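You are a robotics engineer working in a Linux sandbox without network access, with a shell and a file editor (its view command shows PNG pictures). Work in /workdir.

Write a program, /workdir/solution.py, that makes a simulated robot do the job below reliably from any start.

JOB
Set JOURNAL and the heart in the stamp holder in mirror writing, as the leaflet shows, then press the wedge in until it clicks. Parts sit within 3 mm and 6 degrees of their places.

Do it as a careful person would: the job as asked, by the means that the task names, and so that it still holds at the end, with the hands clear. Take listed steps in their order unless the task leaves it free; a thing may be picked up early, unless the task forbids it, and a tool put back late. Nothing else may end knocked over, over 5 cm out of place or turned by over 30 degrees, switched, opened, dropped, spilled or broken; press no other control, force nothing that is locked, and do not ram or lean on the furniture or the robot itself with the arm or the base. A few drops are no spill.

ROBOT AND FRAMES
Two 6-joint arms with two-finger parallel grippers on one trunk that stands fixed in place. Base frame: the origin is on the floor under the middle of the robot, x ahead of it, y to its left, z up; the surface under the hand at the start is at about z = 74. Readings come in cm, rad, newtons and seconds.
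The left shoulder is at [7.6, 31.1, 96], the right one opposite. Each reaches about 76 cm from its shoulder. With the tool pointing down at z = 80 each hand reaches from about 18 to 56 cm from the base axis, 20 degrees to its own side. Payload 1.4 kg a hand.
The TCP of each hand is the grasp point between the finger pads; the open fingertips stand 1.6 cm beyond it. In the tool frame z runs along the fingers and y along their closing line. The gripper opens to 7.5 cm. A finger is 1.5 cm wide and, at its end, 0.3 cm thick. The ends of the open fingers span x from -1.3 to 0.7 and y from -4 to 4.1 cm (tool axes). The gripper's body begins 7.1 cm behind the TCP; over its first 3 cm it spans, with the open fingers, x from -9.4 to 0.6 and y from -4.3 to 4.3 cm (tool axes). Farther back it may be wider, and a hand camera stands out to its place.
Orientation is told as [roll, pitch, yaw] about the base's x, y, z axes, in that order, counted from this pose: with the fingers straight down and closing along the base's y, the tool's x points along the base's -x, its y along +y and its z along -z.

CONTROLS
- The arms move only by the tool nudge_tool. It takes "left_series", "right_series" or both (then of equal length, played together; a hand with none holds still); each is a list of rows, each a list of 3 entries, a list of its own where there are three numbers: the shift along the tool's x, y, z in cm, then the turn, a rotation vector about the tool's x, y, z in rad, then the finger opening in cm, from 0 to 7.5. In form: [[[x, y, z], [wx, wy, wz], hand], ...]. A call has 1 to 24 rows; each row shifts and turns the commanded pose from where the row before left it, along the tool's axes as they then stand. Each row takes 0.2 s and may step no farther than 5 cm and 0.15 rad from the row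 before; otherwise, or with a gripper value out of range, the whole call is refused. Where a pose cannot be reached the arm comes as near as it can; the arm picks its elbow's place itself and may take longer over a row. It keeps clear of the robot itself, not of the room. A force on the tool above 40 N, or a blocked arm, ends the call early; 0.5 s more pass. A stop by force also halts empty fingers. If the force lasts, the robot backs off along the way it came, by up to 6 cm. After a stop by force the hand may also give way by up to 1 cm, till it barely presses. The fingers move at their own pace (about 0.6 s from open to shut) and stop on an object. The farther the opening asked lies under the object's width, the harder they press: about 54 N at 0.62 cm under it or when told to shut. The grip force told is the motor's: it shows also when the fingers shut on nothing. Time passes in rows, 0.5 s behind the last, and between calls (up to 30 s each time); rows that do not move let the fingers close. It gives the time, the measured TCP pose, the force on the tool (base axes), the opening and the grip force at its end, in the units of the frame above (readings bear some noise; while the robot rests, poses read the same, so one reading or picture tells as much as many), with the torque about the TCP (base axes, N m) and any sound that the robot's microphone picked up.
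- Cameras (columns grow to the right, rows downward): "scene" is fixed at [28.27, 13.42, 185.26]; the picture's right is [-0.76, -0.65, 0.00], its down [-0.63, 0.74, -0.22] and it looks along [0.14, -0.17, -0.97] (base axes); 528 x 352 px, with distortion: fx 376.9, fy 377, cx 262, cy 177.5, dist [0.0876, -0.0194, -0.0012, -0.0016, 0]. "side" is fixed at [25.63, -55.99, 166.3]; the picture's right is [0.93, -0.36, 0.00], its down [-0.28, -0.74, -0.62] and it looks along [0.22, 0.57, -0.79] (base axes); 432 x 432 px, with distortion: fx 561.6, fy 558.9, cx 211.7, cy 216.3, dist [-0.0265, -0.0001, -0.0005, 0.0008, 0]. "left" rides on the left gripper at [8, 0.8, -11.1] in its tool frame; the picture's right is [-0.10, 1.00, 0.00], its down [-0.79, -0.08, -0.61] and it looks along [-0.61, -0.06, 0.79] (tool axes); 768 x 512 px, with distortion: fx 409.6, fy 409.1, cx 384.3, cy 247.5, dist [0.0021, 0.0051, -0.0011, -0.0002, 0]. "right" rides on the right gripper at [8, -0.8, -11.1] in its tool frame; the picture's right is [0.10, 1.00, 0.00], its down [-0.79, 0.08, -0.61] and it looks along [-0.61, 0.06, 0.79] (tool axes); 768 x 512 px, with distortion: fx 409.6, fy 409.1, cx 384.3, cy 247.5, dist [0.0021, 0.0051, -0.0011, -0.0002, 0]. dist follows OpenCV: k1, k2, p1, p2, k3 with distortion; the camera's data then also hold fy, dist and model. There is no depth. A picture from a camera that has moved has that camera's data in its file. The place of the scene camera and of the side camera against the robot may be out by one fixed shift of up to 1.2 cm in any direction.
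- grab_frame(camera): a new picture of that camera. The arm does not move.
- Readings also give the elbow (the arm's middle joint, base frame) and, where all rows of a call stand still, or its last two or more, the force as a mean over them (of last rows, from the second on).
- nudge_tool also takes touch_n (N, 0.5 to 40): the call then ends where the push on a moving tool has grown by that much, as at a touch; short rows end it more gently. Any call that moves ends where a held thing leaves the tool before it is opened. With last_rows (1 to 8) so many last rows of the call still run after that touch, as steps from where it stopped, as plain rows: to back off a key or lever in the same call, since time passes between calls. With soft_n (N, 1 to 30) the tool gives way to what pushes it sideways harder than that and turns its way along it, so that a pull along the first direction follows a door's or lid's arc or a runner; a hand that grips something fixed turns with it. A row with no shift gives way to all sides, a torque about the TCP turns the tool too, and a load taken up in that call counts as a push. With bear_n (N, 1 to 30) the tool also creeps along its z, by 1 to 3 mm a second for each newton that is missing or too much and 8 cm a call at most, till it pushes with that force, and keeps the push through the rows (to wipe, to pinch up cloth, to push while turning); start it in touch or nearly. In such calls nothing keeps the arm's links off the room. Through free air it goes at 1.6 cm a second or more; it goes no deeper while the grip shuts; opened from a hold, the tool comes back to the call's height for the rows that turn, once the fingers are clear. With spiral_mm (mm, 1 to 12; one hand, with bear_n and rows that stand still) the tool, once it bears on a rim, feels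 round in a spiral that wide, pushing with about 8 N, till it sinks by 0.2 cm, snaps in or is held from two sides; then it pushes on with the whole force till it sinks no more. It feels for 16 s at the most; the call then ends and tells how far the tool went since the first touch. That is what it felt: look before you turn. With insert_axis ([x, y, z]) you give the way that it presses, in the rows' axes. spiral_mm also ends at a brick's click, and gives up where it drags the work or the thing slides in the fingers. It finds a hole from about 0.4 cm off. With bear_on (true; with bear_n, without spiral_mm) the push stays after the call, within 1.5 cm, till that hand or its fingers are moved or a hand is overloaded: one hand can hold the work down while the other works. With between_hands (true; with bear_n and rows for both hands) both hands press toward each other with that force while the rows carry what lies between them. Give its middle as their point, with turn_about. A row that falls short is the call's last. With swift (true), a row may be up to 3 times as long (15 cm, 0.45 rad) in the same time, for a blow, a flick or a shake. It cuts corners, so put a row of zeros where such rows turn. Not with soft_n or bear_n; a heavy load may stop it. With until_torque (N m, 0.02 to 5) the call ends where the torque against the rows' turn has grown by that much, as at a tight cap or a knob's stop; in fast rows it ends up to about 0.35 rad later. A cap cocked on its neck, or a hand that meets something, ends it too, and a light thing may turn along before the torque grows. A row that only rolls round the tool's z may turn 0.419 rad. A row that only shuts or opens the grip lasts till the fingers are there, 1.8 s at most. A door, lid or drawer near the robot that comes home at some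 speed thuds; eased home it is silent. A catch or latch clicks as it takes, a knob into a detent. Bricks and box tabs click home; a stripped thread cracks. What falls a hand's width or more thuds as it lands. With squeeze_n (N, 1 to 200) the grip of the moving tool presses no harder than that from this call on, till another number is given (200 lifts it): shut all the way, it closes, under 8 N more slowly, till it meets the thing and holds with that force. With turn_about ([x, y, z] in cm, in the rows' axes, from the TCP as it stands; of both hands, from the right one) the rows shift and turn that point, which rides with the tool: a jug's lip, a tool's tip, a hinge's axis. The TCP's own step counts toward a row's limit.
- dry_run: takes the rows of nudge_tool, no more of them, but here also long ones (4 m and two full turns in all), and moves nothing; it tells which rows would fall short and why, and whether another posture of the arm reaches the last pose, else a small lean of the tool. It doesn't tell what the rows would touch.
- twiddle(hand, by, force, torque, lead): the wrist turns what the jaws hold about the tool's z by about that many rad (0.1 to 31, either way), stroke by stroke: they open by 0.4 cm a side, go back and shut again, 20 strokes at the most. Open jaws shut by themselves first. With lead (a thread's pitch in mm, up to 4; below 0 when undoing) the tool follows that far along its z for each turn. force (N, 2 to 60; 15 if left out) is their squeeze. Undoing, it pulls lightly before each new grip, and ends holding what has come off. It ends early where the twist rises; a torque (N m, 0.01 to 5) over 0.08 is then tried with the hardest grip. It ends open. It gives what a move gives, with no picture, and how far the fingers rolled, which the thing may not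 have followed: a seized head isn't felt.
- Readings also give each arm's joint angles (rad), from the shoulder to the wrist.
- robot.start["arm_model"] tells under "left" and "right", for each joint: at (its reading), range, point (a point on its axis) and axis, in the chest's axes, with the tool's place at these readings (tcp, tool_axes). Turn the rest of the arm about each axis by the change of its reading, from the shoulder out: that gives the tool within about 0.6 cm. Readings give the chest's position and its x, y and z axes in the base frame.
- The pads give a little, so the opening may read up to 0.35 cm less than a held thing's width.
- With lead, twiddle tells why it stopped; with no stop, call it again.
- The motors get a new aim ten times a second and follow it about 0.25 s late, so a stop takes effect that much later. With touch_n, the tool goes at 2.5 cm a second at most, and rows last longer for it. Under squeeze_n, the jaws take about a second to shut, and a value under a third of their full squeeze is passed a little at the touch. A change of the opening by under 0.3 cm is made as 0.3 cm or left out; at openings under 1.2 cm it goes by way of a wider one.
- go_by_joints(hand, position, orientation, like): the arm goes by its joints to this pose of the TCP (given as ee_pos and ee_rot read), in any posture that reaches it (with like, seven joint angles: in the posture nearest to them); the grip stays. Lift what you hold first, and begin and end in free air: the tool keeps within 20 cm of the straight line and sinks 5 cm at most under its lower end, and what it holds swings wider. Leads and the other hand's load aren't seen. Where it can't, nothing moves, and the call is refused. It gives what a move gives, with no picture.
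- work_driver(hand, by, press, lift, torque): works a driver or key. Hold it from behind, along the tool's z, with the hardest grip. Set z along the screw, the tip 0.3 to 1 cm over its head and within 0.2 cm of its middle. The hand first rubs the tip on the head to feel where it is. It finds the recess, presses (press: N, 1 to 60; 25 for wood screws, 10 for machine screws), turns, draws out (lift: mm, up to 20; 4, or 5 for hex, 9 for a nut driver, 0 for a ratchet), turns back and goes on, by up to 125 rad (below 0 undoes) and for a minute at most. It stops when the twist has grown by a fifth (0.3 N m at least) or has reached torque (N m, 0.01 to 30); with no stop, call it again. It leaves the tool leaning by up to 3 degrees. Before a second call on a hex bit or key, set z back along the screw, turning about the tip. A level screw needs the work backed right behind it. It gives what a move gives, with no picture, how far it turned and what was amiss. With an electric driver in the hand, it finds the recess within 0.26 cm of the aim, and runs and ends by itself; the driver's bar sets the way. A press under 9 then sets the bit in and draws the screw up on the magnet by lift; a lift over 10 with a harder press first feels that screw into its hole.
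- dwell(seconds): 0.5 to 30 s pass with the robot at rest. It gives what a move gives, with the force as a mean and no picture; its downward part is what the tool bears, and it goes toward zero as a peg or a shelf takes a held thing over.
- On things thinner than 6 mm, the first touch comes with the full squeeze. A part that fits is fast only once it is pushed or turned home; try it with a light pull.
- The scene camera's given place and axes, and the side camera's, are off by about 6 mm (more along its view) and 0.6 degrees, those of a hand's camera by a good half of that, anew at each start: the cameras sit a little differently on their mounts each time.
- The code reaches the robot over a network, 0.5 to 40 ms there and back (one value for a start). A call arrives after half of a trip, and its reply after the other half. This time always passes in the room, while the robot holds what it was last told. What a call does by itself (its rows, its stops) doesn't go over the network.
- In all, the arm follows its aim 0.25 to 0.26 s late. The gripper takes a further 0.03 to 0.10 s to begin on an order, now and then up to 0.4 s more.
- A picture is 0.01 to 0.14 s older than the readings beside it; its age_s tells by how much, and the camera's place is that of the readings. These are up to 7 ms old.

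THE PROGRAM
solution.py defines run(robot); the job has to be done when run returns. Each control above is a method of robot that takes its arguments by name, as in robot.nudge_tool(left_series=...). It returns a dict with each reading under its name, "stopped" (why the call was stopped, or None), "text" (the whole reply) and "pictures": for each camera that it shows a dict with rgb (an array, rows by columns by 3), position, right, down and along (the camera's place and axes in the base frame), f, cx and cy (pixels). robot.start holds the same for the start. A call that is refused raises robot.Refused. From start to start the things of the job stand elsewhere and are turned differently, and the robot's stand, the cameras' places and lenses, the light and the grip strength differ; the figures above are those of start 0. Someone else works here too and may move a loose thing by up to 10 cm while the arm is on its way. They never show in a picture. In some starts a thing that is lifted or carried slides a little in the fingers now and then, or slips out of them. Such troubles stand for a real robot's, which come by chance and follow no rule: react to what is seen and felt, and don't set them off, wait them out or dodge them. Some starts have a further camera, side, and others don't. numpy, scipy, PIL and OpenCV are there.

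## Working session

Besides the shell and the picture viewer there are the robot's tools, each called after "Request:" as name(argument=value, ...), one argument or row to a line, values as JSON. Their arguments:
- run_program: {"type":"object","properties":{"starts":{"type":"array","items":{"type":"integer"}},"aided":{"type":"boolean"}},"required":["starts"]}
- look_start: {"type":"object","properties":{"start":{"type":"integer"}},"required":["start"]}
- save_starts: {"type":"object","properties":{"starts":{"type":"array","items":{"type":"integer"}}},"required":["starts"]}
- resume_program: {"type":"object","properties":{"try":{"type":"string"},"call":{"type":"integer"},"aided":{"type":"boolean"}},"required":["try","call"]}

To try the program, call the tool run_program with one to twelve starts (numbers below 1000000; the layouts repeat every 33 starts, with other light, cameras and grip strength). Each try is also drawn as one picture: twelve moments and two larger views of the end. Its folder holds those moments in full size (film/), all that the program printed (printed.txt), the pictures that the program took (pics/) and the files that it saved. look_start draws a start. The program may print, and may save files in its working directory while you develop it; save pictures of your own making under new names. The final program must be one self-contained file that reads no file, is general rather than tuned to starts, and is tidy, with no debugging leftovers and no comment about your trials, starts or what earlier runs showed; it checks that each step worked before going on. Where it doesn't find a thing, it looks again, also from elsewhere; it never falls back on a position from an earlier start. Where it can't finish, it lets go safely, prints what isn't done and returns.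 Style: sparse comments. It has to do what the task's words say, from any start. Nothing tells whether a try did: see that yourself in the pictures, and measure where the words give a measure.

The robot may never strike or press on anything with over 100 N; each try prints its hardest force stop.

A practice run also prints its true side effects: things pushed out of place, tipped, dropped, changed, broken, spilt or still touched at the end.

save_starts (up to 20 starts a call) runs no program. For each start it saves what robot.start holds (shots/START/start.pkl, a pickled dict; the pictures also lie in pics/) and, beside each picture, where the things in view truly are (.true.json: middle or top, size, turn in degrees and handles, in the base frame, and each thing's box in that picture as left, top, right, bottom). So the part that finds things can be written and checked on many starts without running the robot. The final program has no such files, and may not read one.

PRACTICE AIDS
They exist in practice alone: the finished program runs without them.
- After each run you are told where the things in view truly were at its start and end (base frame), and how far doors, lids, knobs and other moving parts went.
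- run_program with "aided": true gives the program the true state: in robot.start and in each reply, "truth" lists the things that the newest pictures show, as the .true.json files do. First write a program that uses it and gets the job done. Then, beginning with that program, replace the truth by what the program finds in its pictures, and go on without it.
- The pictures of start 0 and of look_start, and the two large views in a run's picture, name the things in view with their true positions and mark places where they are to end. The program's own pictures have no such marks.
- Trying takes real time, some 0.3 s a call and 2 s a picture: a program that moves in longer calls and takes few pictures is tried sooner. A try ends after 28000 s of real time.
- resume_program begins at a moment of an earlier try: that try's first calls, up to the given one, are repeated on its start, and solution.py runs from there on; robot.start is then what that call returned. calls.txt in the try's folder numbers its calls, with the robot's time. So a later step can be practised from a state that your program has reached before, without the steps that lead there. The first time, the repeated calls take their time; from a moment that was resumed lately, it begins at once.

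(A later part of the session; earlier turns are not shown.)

```bash
cd /workdir && wc -l src/*.py && cat src/p1.py | cut -c1-200 | head -120 && cat src/p2.py
```

```text
   87 src/p1.py
  487 src/p2.py
  307 src/p3.py
  230 src/p4.py
  503 src/p5.py
 1614 total
"""Sets JOURNAL and the heart in the stamp holder and locks them with the wedge.

Units are cm, rad and N; poses are 4 x 4 matrices. The holder is first put where both
hands reach it upright. The hand cameras find every part and correct the arms' readings.
"""
import contextlib
import copy
import itertools
import re

import cv2
import numpy as np
from scipy.spatial.transform import Rotation

TABLE, TRAY, SAFE = 74.0, 74.4, 78.4
ZONE = np.array([[18.0, -52.0], [78.0, 52.0]])

# The holder's red end is at its +x. Blocks stand in it with their axes along its axes.
HALF_LENGTH, HALF_WIDTH, RIM = 8.2, 1.82, 2.1
SLOT_END, SLOT_SIDE, FLOOR = 7.0, 1.02, 1.0
DEPTH, FACE = 1.8, 2.45
WIDTHS = {'J': 1.20, 'O': 1.72, 'U': 1.59, 'R': 1.63, 'N': 1.68, 'A': 1.57, 'L': 1.45,
          'heart': 1.52, 'E': 1.48, 'S': 1.30, 'T': 1.40}
LINE = ['J', 'O', 'U', 'R', 'N', 'A', 'L', 'heart']

# The mirrored faces from above, in the order of WIDTHS, 0.08 cm a cell.
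FACES = """
.................. ........--........ .................. ..................
....-+++++-....... ....--++++++--.... .--+++-..--++++-.. .....--++++++++-..
...--+###+-....... ...-+#++-++##+-... ..-+++-..-++##+-.. ....-++++++###+--.
....-+###-........ ..-+##--.--+##+-.. ..-++-....-+##+-.. ...-+##+--+###+-..
....-+###-........ .-+##+-....-###-.. ..-++-....-+##+-.. ...-###+---+##+-..
....-+###-........ .-###+.....-+##+.. ..-++-....-+##+-.. ...-###----+##+-..
....-+###-........ .+###-.....-+##+-. ..-++-....-+##+-.. ...-+##+---+##+-..
....-+###-........ .+###-.....-+###-. ..-++-....-+##+-.. ...-+##++-++##+-..
....-+###-........ .+###-.....-+###-. ..-++-....-+##+-.. ....-+###+####+-..
.....+###-........ .+###-.....-+###-. ..-++-....-+##+-.. ....-+####+###+-..
.....+###-........ .-###+.....-+##+.. ..-++-....-+##+-.. ....-+##+++###+-..
.....-###-........ .-+##+.....-###+.. ...++--...-+##+... ...-+###+--+##+-..
.....-###-.-+-.... ..+##+-...-+##+-.. ...-++----+###-... ...-+##+---+##+-..
.....-+##+-++-.... ..-+##+---++#+-... ...-+++--++##+-... .--+##+----+##+-..
......-+##+#+-.... ...--++++++++-.... ....--+++++++-.... .-++#+----++##+-..
.......--+++-..... .....-------...... ......------...... .------..-------..

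.................. .................. .................. .....-......-.....
.-++++-...-+++++-. .......+++-....... ........-++++++-.. ..--+++----+++-...
.--##+-..-+###+-.. ......-+##+-...... ........--+###+-.. .--+###++++###+--.
..-++-...-####+... ......-####+...... .........-+###-... .-+############+-.
..-++-.--#####+... .....-+####+-..... ..........+###-... .-##############-.
..-++---+#####+... .....-####+#-..... ..........+###-... .-##############-.
..-++--+###++#+... .....+###++++-.... ..........-###-... .-+############+-.
..-+#++###+--#+... ....-+###+-++-.... ..........-###-... .-+############+-.
..-+#+###+---#+... ....-###++-+#+.... ..........-###-... ..-+##########+-..
..-+#####-..-#+... ...-+####+++#+-... ..........-###-... ...-+########+-...
...+####-...-#+... ...-+###++++##-... .-.-......+###-... ....-+######+-....
...+###+....-#+... ...+###+----+#+... .--+-.....+###-... .....-++###+-.....
...+##+-....-#+... ..-+###------++-.. .--++-...-+###-... ......-++#+-......
...+#+-.....-#+-.. .--###+--...-+#-.. .--+#+----+###+-.. .......-++-.......
...++-.....-+#++-. .-+####+-...-+#+-. .--+##++++####+-.. ........--........
...--......-----.. .--++++-....--+--. .-.-------------.. ..................

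.................. .......---........ ....-----------...
....+++++++++++-.. .....-+++++--..... ..-++++++++++++-..
...-+#++++####+-.. ....-++++++++-.... ..+#+++####+++#+..
...-++----+###-... ....-++---+##-.... ..++--++###+--++..
...-+-----+###-... ....-+----+##+.... ..++---+##+---++..
....------+##+-... .....----++##+.... ..--.--+##+-..--..
.....-+---+##+-... .....--++####+.... ......-+##+-......
.....-#+++###+-... ....--+#####+-.... ......-+##+-......
.....-##+####+-... ....-+#####+-..... ......-+##+-......
.....-++--+##+-... ...-+###++---..... ......-+##+-......
.....-----+##+-... ...-+##+---.--.... ......-+##+-......
...--....-+##+-... ...-+#+--..--+.... ......-+##+-......
..-+-....-+###-... ...-+#+--..-++-... ......-+##+-......
..-++-----+###-... ....-+++---+++-... .....--+##+-......
...+#+++++####+-.. .....-+++++++-.... .....-++##++-.....
...-------------.. ......-------..... .....---+----.....
"""

# Outline of a finger in the tool frame, y from its inner face.
FINGER = np.array([[-3.596, 0.135, -1.781], [-1.732, 0.007, 0.268], [-0.466, 0.008, 1.679],
                   [0.586, 0.013, 1.687], [0.632, 0.276, 1.699], [0.643, 0.754, -1.05],
                   [0.665, 2.345, -4.912]])
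TIP, PAD = 1.69, np.array([-0.1, 0, 1.0])
BULK = np.array([[x, side * y, z] for side in (-1, 1) for x, y, z in (
    (-9.4, 4.3, -7.1), (-9.4, 4.3, -10.1), (0.7, 6.0, -5.0), (9.7, 3.0, -9.8), (11.1, 3.0, -11.6))])
DOWN = np.diag([-1.0, 1.0, -1.0, 1.0])


class Failure(Exception):
    pass


def frame(place=(0, 0, 0), turn=(0, 0, 0)):
    T = np.eye(4)
    T[:3, :3] = cv2.Rodrigues(np.array(turn, float))[0]
    T[:3, 3] = place
    return T


def flat(x, y, z, yaw):
    return frame((x, y, z), (0, 0, yaw))


def invert(T):
    out = np.eye(4)
    out[:3, :3] = T[:3, :3].T
    out[:3, 3] = -T[:3, 3] @ T[:3, :3]
    return out


def apply(T, points):
    return np.asarray(points, float) @ T[:3, :3].T + T[:3, 3]


def rotvec(R):
    return cv2.Rodrigues(np.ascontiguousarray(R[:3, :3]))[0].ravel()


def offset(A, B):
    """Shift and turn, along the outer axes, that take B to A."""
    return np.concatenate([A[:3, 3] - B[:3, 3], rotvec(A[:3, :3] @ B[:3, :3].T)])


def displaced(T, by):
    out = frame(turn=by[3:] if len(by) > 3 else (0, 0, 0)) @ T
    out[:3, 3] = T[:3, 3] + by[:3]
    return out


def raised(T, by):
    return displaced(T, (0, 0, by))


def heading(T):
    return np.arctan2(T[1, 0], T[0, 0])


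def wrap(angle):
    return (angle + np.pi) % (2 * np.pi) - np.pi


def variances(*sigmas):
    return np.diag(np.square(sigmas))


UPPER, FORE, KINK, WRIST = 26.4, np.hypot(24.5, 6.0), np.arctan2(6.0, 24.5), 7.4
GRIPPER = np.array([4.4, 0.0, 16.63])
FLANGE = np.array([[0.0, 0, 1], [0, 1, 0], [-1, 0, 0]])
LOW = np.array([-2.4, -1.45, 0.5, -1.48, -1.48, -2.0])
HIGH = np.array([2.4, 2.0, 2.9, 1.48, 1.48, 2.0])


def forward(base, joints):
    swing, shoulder, elbow, wrist, side, roll = joints
    fore = shoulder + elbow - np.pi / 2
    pitch = fore + wrist
    out = 2 + UPPER * np.sin(shoulder) + FORE * np.cos(fore - KINK) + WRIST * np.cos(pitch)
    up = UPPER * np.cos(shoulder) - FORE * np.sin(fore - KINK) - WRIST * np.sin(pitch)
    T = (frame(turn=(0, 0, swing)) @ frame((out, 0, up), (0, pitch, 0))
         @ frame(turn=(0, 0, side)) @ frame(turn=(roll, 0, 0)))
    T[:3, :3] = T[:3, :3] @ FLANGE
    T[:3, 3] += base + T[:3, :3] @ GRIPPER
    return T


def backward(base, T):
    """Joint angles for a tool pose; beyond reach the elbow comes out straight."""
    x, y, up = T[:3, 3] - T[:3, :3] @ GRIPPER - base
    swing = np.arctan2(y, x)
    N = frame(turn=(0, 0, -swing))[:3, :3] @ T[:3, :3] @ FLANGE.T
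    pitch = np.arctan2(-N[2, 0], N[0, 0])
    out, up = np.hypot(x, y) - 2 - WRIST * np.cos(pitch), up + WRIST * np.sin(pitch)
    cosine = (out ** 2 + up ** 2 - UPPER ** 2 - FORE ** 2) / (2 * UPPER * FORE)
    bend = np.arccos(min(1.0, max(-1.0, cosine)))
    shoulder = np.arctan2(out, up) - np.arctan2(FORE * np.sin(bend), UPPER + FORE * np.cos(bend))
    elbow = bend + KINK
    return np.array([swing, shoulder, elbow, pitch - shoulder - elbow + np.pi / 2,
                     np.arcsin(min(1.0, max(-1.0, N[1, 0]))), np.arctan2(-N[1, 2], N[1, 1])])


def droop(joints):
    """How far the wrist's joints give way, unread, to the gripper's weight."""
    return np.array([0, 0, 0, 0.026 * np.sin(joints[1:4].sum()), -0.014 * joints[4], 0])


def ring(x, y, z):
    corners = [(-x, -y, z), (x, -y, z), (x, y, z), (-x, y, z)]
    return [(corners[k - 1], corners[k]) for k in range(4)]


def posts(x, y, low, high):
    return [((i * x, j * y, low), (i * x, j * y, high)) for i in (-1, 1) for j in (-1, 1)]


class Thing:
    """A part with its visible edges and solid boxes, the origin under its middle."""

    def __init__(self, name, size, edges, boxes, spots=None, shades=None):
        self.name, self.size = name, np.array(size)
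        self.spots, self.shades = spots, shades
        self.edges, self.boxes = np.array(edges, float), np.array(boxes, float)
        self.corners = np.unique(self.edges.reshape(-1, 3), axis=0)
        self.pose = None
        self.seat = None
        self.seen = -1

    def middle(self, pose=None):
        return apply(self.pose if pose is None else pose, (0, 0, self.size[2] / 2))

    def gap(self, points):
        local = apply(invert(self.pose), points)[:, None]
        return np.maximum(self.boxes[:, 0] - local, local - self.boxes[:, 1]).max(2).min(initial=99)


def read_faces():
    banks = [[row.split() for row in bank.split('\n')] for bank in FACES.strip().split('\n\n')]
    return [np.float32([['#+-.'.index(c) for c in row[k]] for row in bank])
            for bank in banks for k in range(len(bank[0]))]


def make_things():
    L, W, e, s = HALF_LENGTH - 0.015, HALF_WIDTH - 0.015, SLOT_END, SLOT_SIDE
    things = [Thing('holder', (2 * L, 2 * W, RIM),
                    ring(L, W, 0) + ring(L, W, RIM) + posts(L, W, 0, RIM) + ring(e, s, RIM)
                    + ring(e, s, FLOOR) + posts(e, s, FLOOR, RIM),
                    [[(-L, -W, 0), (L, W, FLOOR)], [(-L, -W, 0), (L, -s, RIM)],
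                     [(-L, s, 0), (L, W, RIM)], [(-L, -W, 0), (-e, W, RIM)],
                     [(e, -W, 0), (L, W, RIM)]])]
    y = DEPTH / 2 - 0.016
    spots = np.array([[0.08 * (column - 8.5), 0.08 * (7.5 - row), FACE]
                      for row in range(16) for column in range(18)])
    for (name, width), face in zip(WIDTHS.items(), read_faces()):
        x = width / 2 - 0.017
        on = np.abs(spots[:, 0]) < x - 0.08
        things.append(Thing(name, (width, DEPTH, 2.5),
                            ring(x, y, 0) + posts(x, y, 0, 2.25) + ring(x - 0.02, y - 0.02, 2.37),
                            [[(-x, -y, 0), (x, y, 2.25)]], spots[on], face.ravel()[on]))
    x, y, foot, knee, top = 0.675, 0.872, 0.37, 0.66, 2.17
    slopes = [((i * foot, j * y, 0), (i * x, j * y, knee)) for i in (-1, 1) for j in (-1, 1)]
    spots = np.array([[i / 15, j / 6, top] for i in range(-15, 16) for j in range(-7, 8)])
    things.append(Thing('wedge', (1.4, DEPTH, 2.2),
                        ring(x, y, top) + posts(x, y, knee, top) + ring(x, y, knee)[::2]
                        + ring(foot, y, 0) + slopes,
                        [[(-x, -y, knee), (x, y, top)], [(-foot, -y, 0), (foot, y, top)]],
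                        spots, np.float32((np.abs(spots[:, :2]) > (x, y)).any(1))))
    return {thing.name: thing for thing in things}


def blur(image, sigma):
    return cv2.GaussianBlur(image.astype(np.float32), (0, 0), sigma)


def blobs(mask, scale):
    """Middle and area of each patch in a plan of the table."""
    _, _, stats, middles = cv2.connectedComponentsWithStats(mask.astype(np.uint8))
    return [(ZONE[0] + middle / scale, area / scale ** 2)
            for middle, area in zip(middles[1:], stats[1:, cv2.CC_STAT_AREA])]


def read_plan(plan, scale, points):
    cells = np.round((points[..., :2] - ZONE[0]) * scale).astype(int)
    inside = ((cells >= 0) & (cells < plan.shape[::-1])).all(-1)
    cells = cells * inside[..., None]
    return plan[cells[..., 1], cells[..., 0]] * inside


class Picture:
    """An undistorted picture; its colours are told against the table's blue."""

    def __init__(self, data, tint=None):
        self.K = np.array([[data['f'], 0, data['cx']], [0, data.get('fy', data['f']), data['cy']],
                           [0, 0, 1]])
        rgb = np.asarray(data['rgb'], np.float32)
        maps = cv2.initUndistortRectifyMap(self.K, np.array(data.get('dist', [0] * 5), float), None,
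                                           self.K, rgb.shape[1::-1], cv2.CV_32FC1)
        rgb = cv2.remap(rgb, *maps, cv2.INTER_CUBIC, borderMode=cv2.BORDER_REPLICATE)
        self.rgb = blur(np.maximum(rgb, 0), 0.7)
        self.pose = frame(data['position'])
        axes = np.array([data['right'], data['down'], data['along']]).T
        self.pose[:3, :3] = Rotation.from_matrix(axes).as_matrix()
        self.covered = np.zeros(rgb.shape[:2], bool)

        logs = np.log(blur(self.rgb, 0.7) + 4)
        cool = logs[..., 2] - logs[..., 0]
        lit = logs[..., 1] > np.percentile(logs[..., 1], 90) - 0.8
        self.tint = np.percentile(cool[lit], 90) if tint is None else tint
        table = lit & (cool > min(self.tint, np.percentile(cool[lit], 99)) - 0.06)
        logs -= np.median(logs[table], axis=0)
        self.light = logs[..., 1]
        red, blue = logs[..., 0] - self.light, logs[..., 2] - self.light
        self.warmth = red - blue
        self.blue = (self.warmth < 0.19) & (self.light > -1.0)
        self.warm = self.warmth > 0.6
        self.pink = (red > 0.4) & (red < 0.78) & (red + blue > 0.13) & (self.light > -0.8)
        self.red = red > 0.85

    def project(self, points):
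        local = apply(invert(self.pose), points) @ self.K.T
        return local[..., :2] / np.maximum(local[..., 2:], 0.5)

    def cover(self, points, margin=4):
        mask = np.zeros(self.covered.shape, np.uint8)
        cv2.fillConvexPoly(mask, cv2.convexHull(self.project(points).round().astype(np.int32)), 1)
        self.covered |= cv2.dilate(mask, np.ones((2 * margin + 1,) * 2, np.uint8)) > 0

    def shows(self, points):
        uv = self.project(points)
        shown = ((uv > 4) & (uv < np.array(self.covered.shape[::-1]) - 5)).all(1)
        shown[shown] = ~self.covered[uv[shown, 1].astype(int), uv[shown, 0].astype(int)]
        return shown

    def plan(self, image, height, scale):
        """The image laid onto a level plane over the table, with scale cells a cm."""
        cell = np.array([[1 / scale, 0, ZONE[0, 0]], [0, 1 / scale, ZONE[0, 1]],
                         [0, 0, height], [0, 0, 1]])
        warp = self.K @ (invert(self.pose) @ cell)[:3]
        size = ((ZONE[1] - ZONE[0]) * scale).astype(int)
        plan = cv2.warpPerspective(np.asarray(image, np.float32), warp, tuple(map(int, size)),
                                   flags=cv2.INTER_LINEAR | cv2.WARP_INVERSE_MAP)
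        ahead = warp[2, 0] * np.arange(size[0]) + warp[2, 1] * np.arange(size[1])[:, None]
        return plan * (ahead + warp[2, 2] > 3)

    def share(self, mask, points):
        points = points[self.shows(points)]
        uv = self.project(points).astype(int)
        return mask[uv[:, 1], uv[:, 0]].mean() if len(points) else 0.0

    def likeness(self, thing, pose):
        """How well the thing's top at this pose agrees with the picture."""
        points = apply(pose, thing.spots)
        shown = self.shows(points)
        if shown.mean() < 0.4 or thing.shades[shown].std() < 0.1:
            return 0.0
        at = np.float32(self.project(points[shown]))[None]
        seen = cv2.remap(self.light, at, None, cv2.INTER_LINEAR)[0]
        return float(np.nan_to_num(np.corrcoef(seen, thing.shades[shown])[0, 1]))

    def probe(self, image, points, along, reach, face):
        """The strongest edge across each model point: normal, distance in px, strength.

        In a one-channel image only steps up along the normal count. At the rim of a
        block's face, inward steps down in red do not: they belong to its dark mark.
        """
        uv = self.project(points)
        tangent = self.project(points + 1e-3 * along) - uv
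        tangent /= np.linalg.norm(tangent, axis=1, keepdims=True) + 1e-12
        normal = tangent[:, ::-1] * (1, -1)
        steps = np.arange(-reach - 1, reach + 1.01, 0.5)
        profile = 0
        for beside in (-1, 0, 1):
            at = (uv + beside * tangent)[:, None] + normal[:, None] * steps[:, None]
            profile = profile + cv2.remap(image, at.astype(np.float32), None, cv2.INTER_LINEAR,
                                          borderMode=cv2.BORDER_REPLICATE) / 3
        slope = profile[:, 2:] - profile[:, :-2]
        if image.ndim == 3:
            slope = np.linalg.norm(slope, axis=2) + 2 * face[:, None] * np.minimum(slope[..., 0], 0)
        slope = np.maximum(slope, 0)
        peak = np.clip(slope.argmax(1), 1, slope.shape[1] - 2)
        a, b, c = (slope[np.arange(len(uv)), peak + k] for k in (-1, 0, 1))
        between = np.clip(0.5 * (a - c) / np.minimum(a - 2 * b + c, -1e-6), -1, 1)
        strength = np.clip((b - 2.5) / 12, 0, 1) * (b >= a) * (b >= c)
        apart = uv[None] - uv[:, None]
        across = np.abs((apart * normal[:, None]).sum(2))
        crowded = ((across > 0.4) & (across < 2.5) & (np.abs(tangent @ tangent.T) > 0.9)
                   & (np.abs((apart * tangent[:, None]).sum(2)) < 6)).any(1)
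        return normal, steps[peak + 1] + between / 2, strength * np.where(crowded, 0.2, 1)


def sample(edges, spacing):
    counts = np.maximum(1, np.linalg.norm(edges[:, 1] - edges[:, 0], axis=1) // spacing).astype(int)
    parts = np.concatenate([(np.arange(n) + 1) / (n + 1) for n in counts])
    edges = np.repeat(edges, counts, axis=0)
    along = edges[:, 1] - edges[:, 0]
    return edges[:, 0] + parts[:, None] * along, along


def hidden(points, eye, thing, pose, slack):
    points, eye = apply(invert(pose), points), apply(invert(pose), eye)
    rays = eye - points
    rays = np.where(np.abs(rays) < 1e-9, 1e-9, rays)[:, None]
    a = (thing.boxes[:, 0] - slack - points[:, None]) / rays
    b = (thing.boxes[:, 1] + slack - points[:, None]) / rays
    enter, leave = np.minimum(a, b).max(2), np.maximum(a, b).min(2)
    return ((enter < leave) & (leave > 0) & (enter < 1)).any(1)


class Fit:
    """A pose that is pulled, step by step, onto the edges in a picture."""

    def __init__(self, picture, pose, doubt):
        self.picture, self.guess, self.pose = picture, pose, pose
        self.prior = np.linalg.inv(doubt)
        self.quality, self.count, self.blind = 0.0, 0, np.zeros(3)
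        self.information, self.pull = np.zeros((6, 6)), np.zeros(6)

    def step(self, image, points, along, reach):
        self.quality, self.count = 0.0, len(points)
        self.along, self.agree = along, np.zeros(len(points), bool)
        if self.count < 6:
            return
        picture = self.picture
        face = apply(invert(self.pose), points)[:, 2] > 2.3
        normal, distance, strength = picture.probe(image, points, along, reach, face)
        local = apply(invert(picture.pose), points)
        self.aside = np.mean((local[:, :2] ** 2).sum(1) / local[:, 2] ** 2)
        slope = normal * picture.K[0, 0] / local[:, 2:]
        slope = np.c_[slope, -(slope * local[:, :2]).sum(1) / local[:, 2]] @ picture.pose[:3, :3].T
        J = np.c_[slope, np.cross(points - self.pose[:3, 3], slope)]
        strayed, move = offset(self.pose, self.guess), np.zeros(6)
        for sigma in np.maximum(0.35, reach * np.array([0.6, 0.4, 0.25, 0.17, 0.17])):
            weight = strength / (sigma ** 2 + (distance - J @ move) ** 2)
            self.information = J.T @ (J * weight[:, None])
            move = np.linalg.solve(self.information + self.prior,
                                   J.T @ (weight * distance) - self.prior @ strayed)
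        left = distance - J @ move
        self.pull = J.T @ (weight * left)
        self.pose = displaced(self.pose, move)
        self.agree = (np.abs(left) < 0.9) & (strength > 0.15)
        self.quality = self.agree.mean()

    def visible(self, points, others):
        shown = self.picture.shows(points)
        for other, pose in others:
            shown &= ~hidden(points, self.picture.pose[:3, 3], other, pose, 0.08)
        return shown

    def silhouette(self, thing):
        corners = apply(self.pose, thing.corners)
        hull = cv2.convexHull(self.picture.project(corners).astype(np.float32),
                              returnPoints=False).ravel()
        edges = np.stack([corners[hull], corners[np.roll(hull, -1)]], axis=1)
        return sample(edges, 0.2 + thing.size[0] / 60)

    def contrast(self, thing, outside, shifts):
        """How much brighter the image is beyond the silhouette than within, for each shift."""
        picture = self.picture
        points, along = self.silhouette(thing)
        out = np.cross(along, points - picture.pose[:3, 3])
        out *= 0.22 / np.linalg.norm(out, axis=1, keepdims=True)
        places = points + np.array(shifts)[:, None]
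        beyond, within = (cv2.remap(np.where(picture.covered, np.nan, outside),
                                    np.float32(picture.project(places + side * out)), None,
                                    cv2.INTER_NEAREST, borderValue=np.nan) for side in (1, -1))
        return np.nansum(beyond - within, axis=1) / (np.isfinite(beyond - within).sum(1) + 20)

    def outline(self, thing, outside, reaches, others=()):
        """Fits the silhouette; the image 'outside' is brighter beyond the thing."""
        for reach in reaches:
            points, along = self.silhouette(thing)
            shown = self.visible(points, others)
            self.step(outside, points[shown], along[shown], reach)
        return self

    def edges(self, thing, reaches, others=()):
        eye = self.picture.pose[:3, 3]
        for reach in reaches:
            points, along = sample(apply(self.pose, thing.edges), 0.2 + thing.size[0] / 130)
            shown = self.visible(points, others) & ~hidden(points, eye, thing, self.pose, -0.02)
            self.step(self.picture.rgb, points[shown], along[shown], reach)
        return self

    def moved(self, pose):
        fit = copy.copy(self)
        fit.pose = pose
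        return fit

    def resting(self):
        """The fitted pose with the guess's height and tilt."""
        return displaced(self.guess, offset(self.pose, self.guess) * (1, 1, 0, 0, 0, 1))

    def strain(self):
        """How far the fit has left the guess's height and tilt, in variances."""
        strayed = offset(self.pose, self.guess)
        return strayed[2:5] @ np.linalg.solve(np.linalg.inv(self.prior)[2:5, 2:5], strayed[2:5])

    def measurement(self, thing):
        """The pose that the picture alone gives, with its covariance, wider near the border."""
        cover = np.linalg.inv(self.information + np.diag([0.3, 0.3, 0.3, 30, 30, 30]))
        ray = self.pose[:3, 3] - self.picture.pose[:3, 3]
        usual = {'holder': (0.015, 0.005, 0.004, 0.002), 'wedge': (0.015, 0.04, 0.06, 0.02)}.get(
            thing.name, (0.015, 0.015, 0.03, 0.01))
        place, depth, tilt, yaw = np.hypot(usual, self.aside * np.array([0.2, 0.03, 0.025, 0.015]))
        floor = variances(place, place, place, tilt, tilt, yaw)
        floor[:3, :3] += np.outer(ray, ray) * depth ** 2 + np.outer(self.blind, self.blind)
        return displaced(self.pose, cover @ self.pull), cover + floor


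class Reader:
    """Finds and names the blocks by the marks on their faces."""
    SCALE, HALF, TURNS = 14, 14, 36

    def __init__(self):
        y, x = np.mgrid[-self.HALF:self.HALF + 1, -self.HALF:self.HALF + 1] / self.SCALE
        marks, masks = [], []
        for face, width in zip(read_faces(), WIDTHS.values()):
            for yaw in np.arange(self.TURNS) * 2 * np.pi / self.TURNS:
                u, v = x * np.cos(yaw) + y * np.sin(yaw), y * np.cos(yaw) - x * np.sin(yaw)
                mark = cv2.remap(face, np.float32(8.5 + u / 0.08), np.float32(7.5 - v / 0.08),
                                 cv2.INTER_LINEAR, borderValue=3)
                mask = (np.abs(u) < width / 2 - 0.1) & (np.abs(v) < DEPTH / 2 - 0.12)
                mark = (mark - mark[mask].mean()) * mask
                marks.append(mark.ravel() / np.linalg.norm(mark))
                masks.append(mask.ravel())
        self.marks, self.masks = np.float32(marks).T, np.float32(masks).T

    def read(self, picture, height):
        """Name, place, yaw and likeness of each face near that height."""
        scale, half = self.SCALE, self.HALF
        pink = blur(picture.plan(picture.pink & ~picture.covered, height, scale), 0.55 * scale)
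        top = cv2.dilate(pink, np.ones((scale + 1,) * 2, np.uint8))
        rows, columns = np.nonzero(((pink > 0.14) & (pink > 0.72 * top))[half:-half, half:-half])
        places = ZONE[0] + (np.c_[columns, rows] + half) / scale
        rays = np.c_[places, np.full(len(places), height)] - picture.pose[:3, 3]
        ranges = np.linalg.norm(rays, axis=1)
        disc = cv2.getStructuringElement(cv2.MORPH_ELLIPSE, (2 * scale + 3,) * 2)
        whole = cv2.erode(np.uint8(picture.plan(~picture.covered, height, scale) > 0.5), disc)
        sharp = picture.K[0, 0] * -rays[:, 2] / ranges ** 2 > 5.5
        usable = np.flatnonzero(sharp & picture.shows(rays + picture.pose[:3, 3]))
        usable = usable[np.argsort(ranges[usable])[:9000]]
        rows, columns, places = rows[usable], columns[usable], places[usable]
        if not len(places):
            return []
        patches = np.lib.stride_tricks.sliding_window_view(
            np.float32(picture.plan(picture.rgb[..., 0], height, scale)), (2 * half + 1,) * 2)
        patches = patches[rows, columns].reshape(len(rows), -1)
        patches -= patches.mean(1, keepdims=True)
        area = self.masks.sum(0)
        spread = patches ** 2 @ self.masks - (patches @ self.masks) ** 2 / area
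        likeness = patches @ self.marks / np.sqrt(np.maximum(spread, 0) + 20 * area)
        likeness *= (area / area.max()) ** 0.15
        likeness = likeness.reshape(len(rows), len(WIDTHS), self.TURNS)
        found = []
        while likeness.max() > 0.79:
            at, k, turn = np.unravel_index(likeness.argmax(), likeness.shape)
            if whole[rows[at] + half, columns[at] + half]:
                found.append((list(WIDTHS)[k], places[at], turn * 2 * np.pi / self.TURNS,
                              likeness[at, k, turn]))
                likeness[:, k] = 0
            likeness[np.linalg.norm(places - places[at], axis=1) < 1.1] = 0
        return found


def spot_holder(picture):
    """Poses at which a brown bar with a red end lies on the blue table."""
    scale, height = 4, TABLE + 1.7
    clear = ~picture.covered
    shown, warm, blue = (picture.plan(mask, height, scale)
                         for mask in (clear, picture.warm & clear, picture.blue & clear))
    along = np.linspace(-15, 0, 31)
    body = np.array([[x, y, 0] for x in along for y in (-1.3, 0, 1.3)])
    around = np.array([[x, y, 0] for x in along for y in (-3.6, 3.6)])
    found = []
    for end, area in blobs(picture.plan(picture.red & clear, TABLE + RIM, scale) > 0.5, scale):
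        if 0.6 < area < 14:
            poses = [flat(*end, TABLE, yaw) for yaw in np.arange(0, 2 * np.pi, 0.04)]
            inner, outer = (np.array([apply(T, points) for T in poses]) for points in (body, around))
            brown = read_plan(warm, scale, inner).sum(1) / (read_plan(shown, scale, inner).sum(1) + 12)
            free = read_plan(blue, scale, outer).sum(1) / (read_plan(shown, scale, outer).sum(1) + 4)
            best = np.argmax(brown + 0.3 * free)
            if brown[best] > 0.6 and free[best] > 0.3:
                found.append(poses[best] @ frame((-(HALF_LENGTH + SLOT_END) / 2, 0, 0)))
    return found


def spot_wedge(picture):
    """Places of small grey patches that are darker than what lies around them."""
    scale, height = 6, TRAY + 1.2
    shade = picture.plan(np.where(picture.covered, 0, picture.light + 3), height, scale)
    around = cv2.morphologyEx(np.float32(shade), cv2.MORPH_CLOSE, np.ones((5 * scale + 1,) * 2))
    grey = picture.plan((picture.warmth < 0.55) & ~picture.covered, height, scale) > 0.5
    dark = np.uint8(grey & (shade < 2.5) & (around - shade > 0.4))
    dark = cv2.morphologyEx(dark, cv2.MORPH_OPEN, cv2.getStructuringElement(cv2.MORPH_ELLIPSE, (7, 7)))
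    return [place for place, area in blobs(dark, scale) if 2.0 < area < 18]
```

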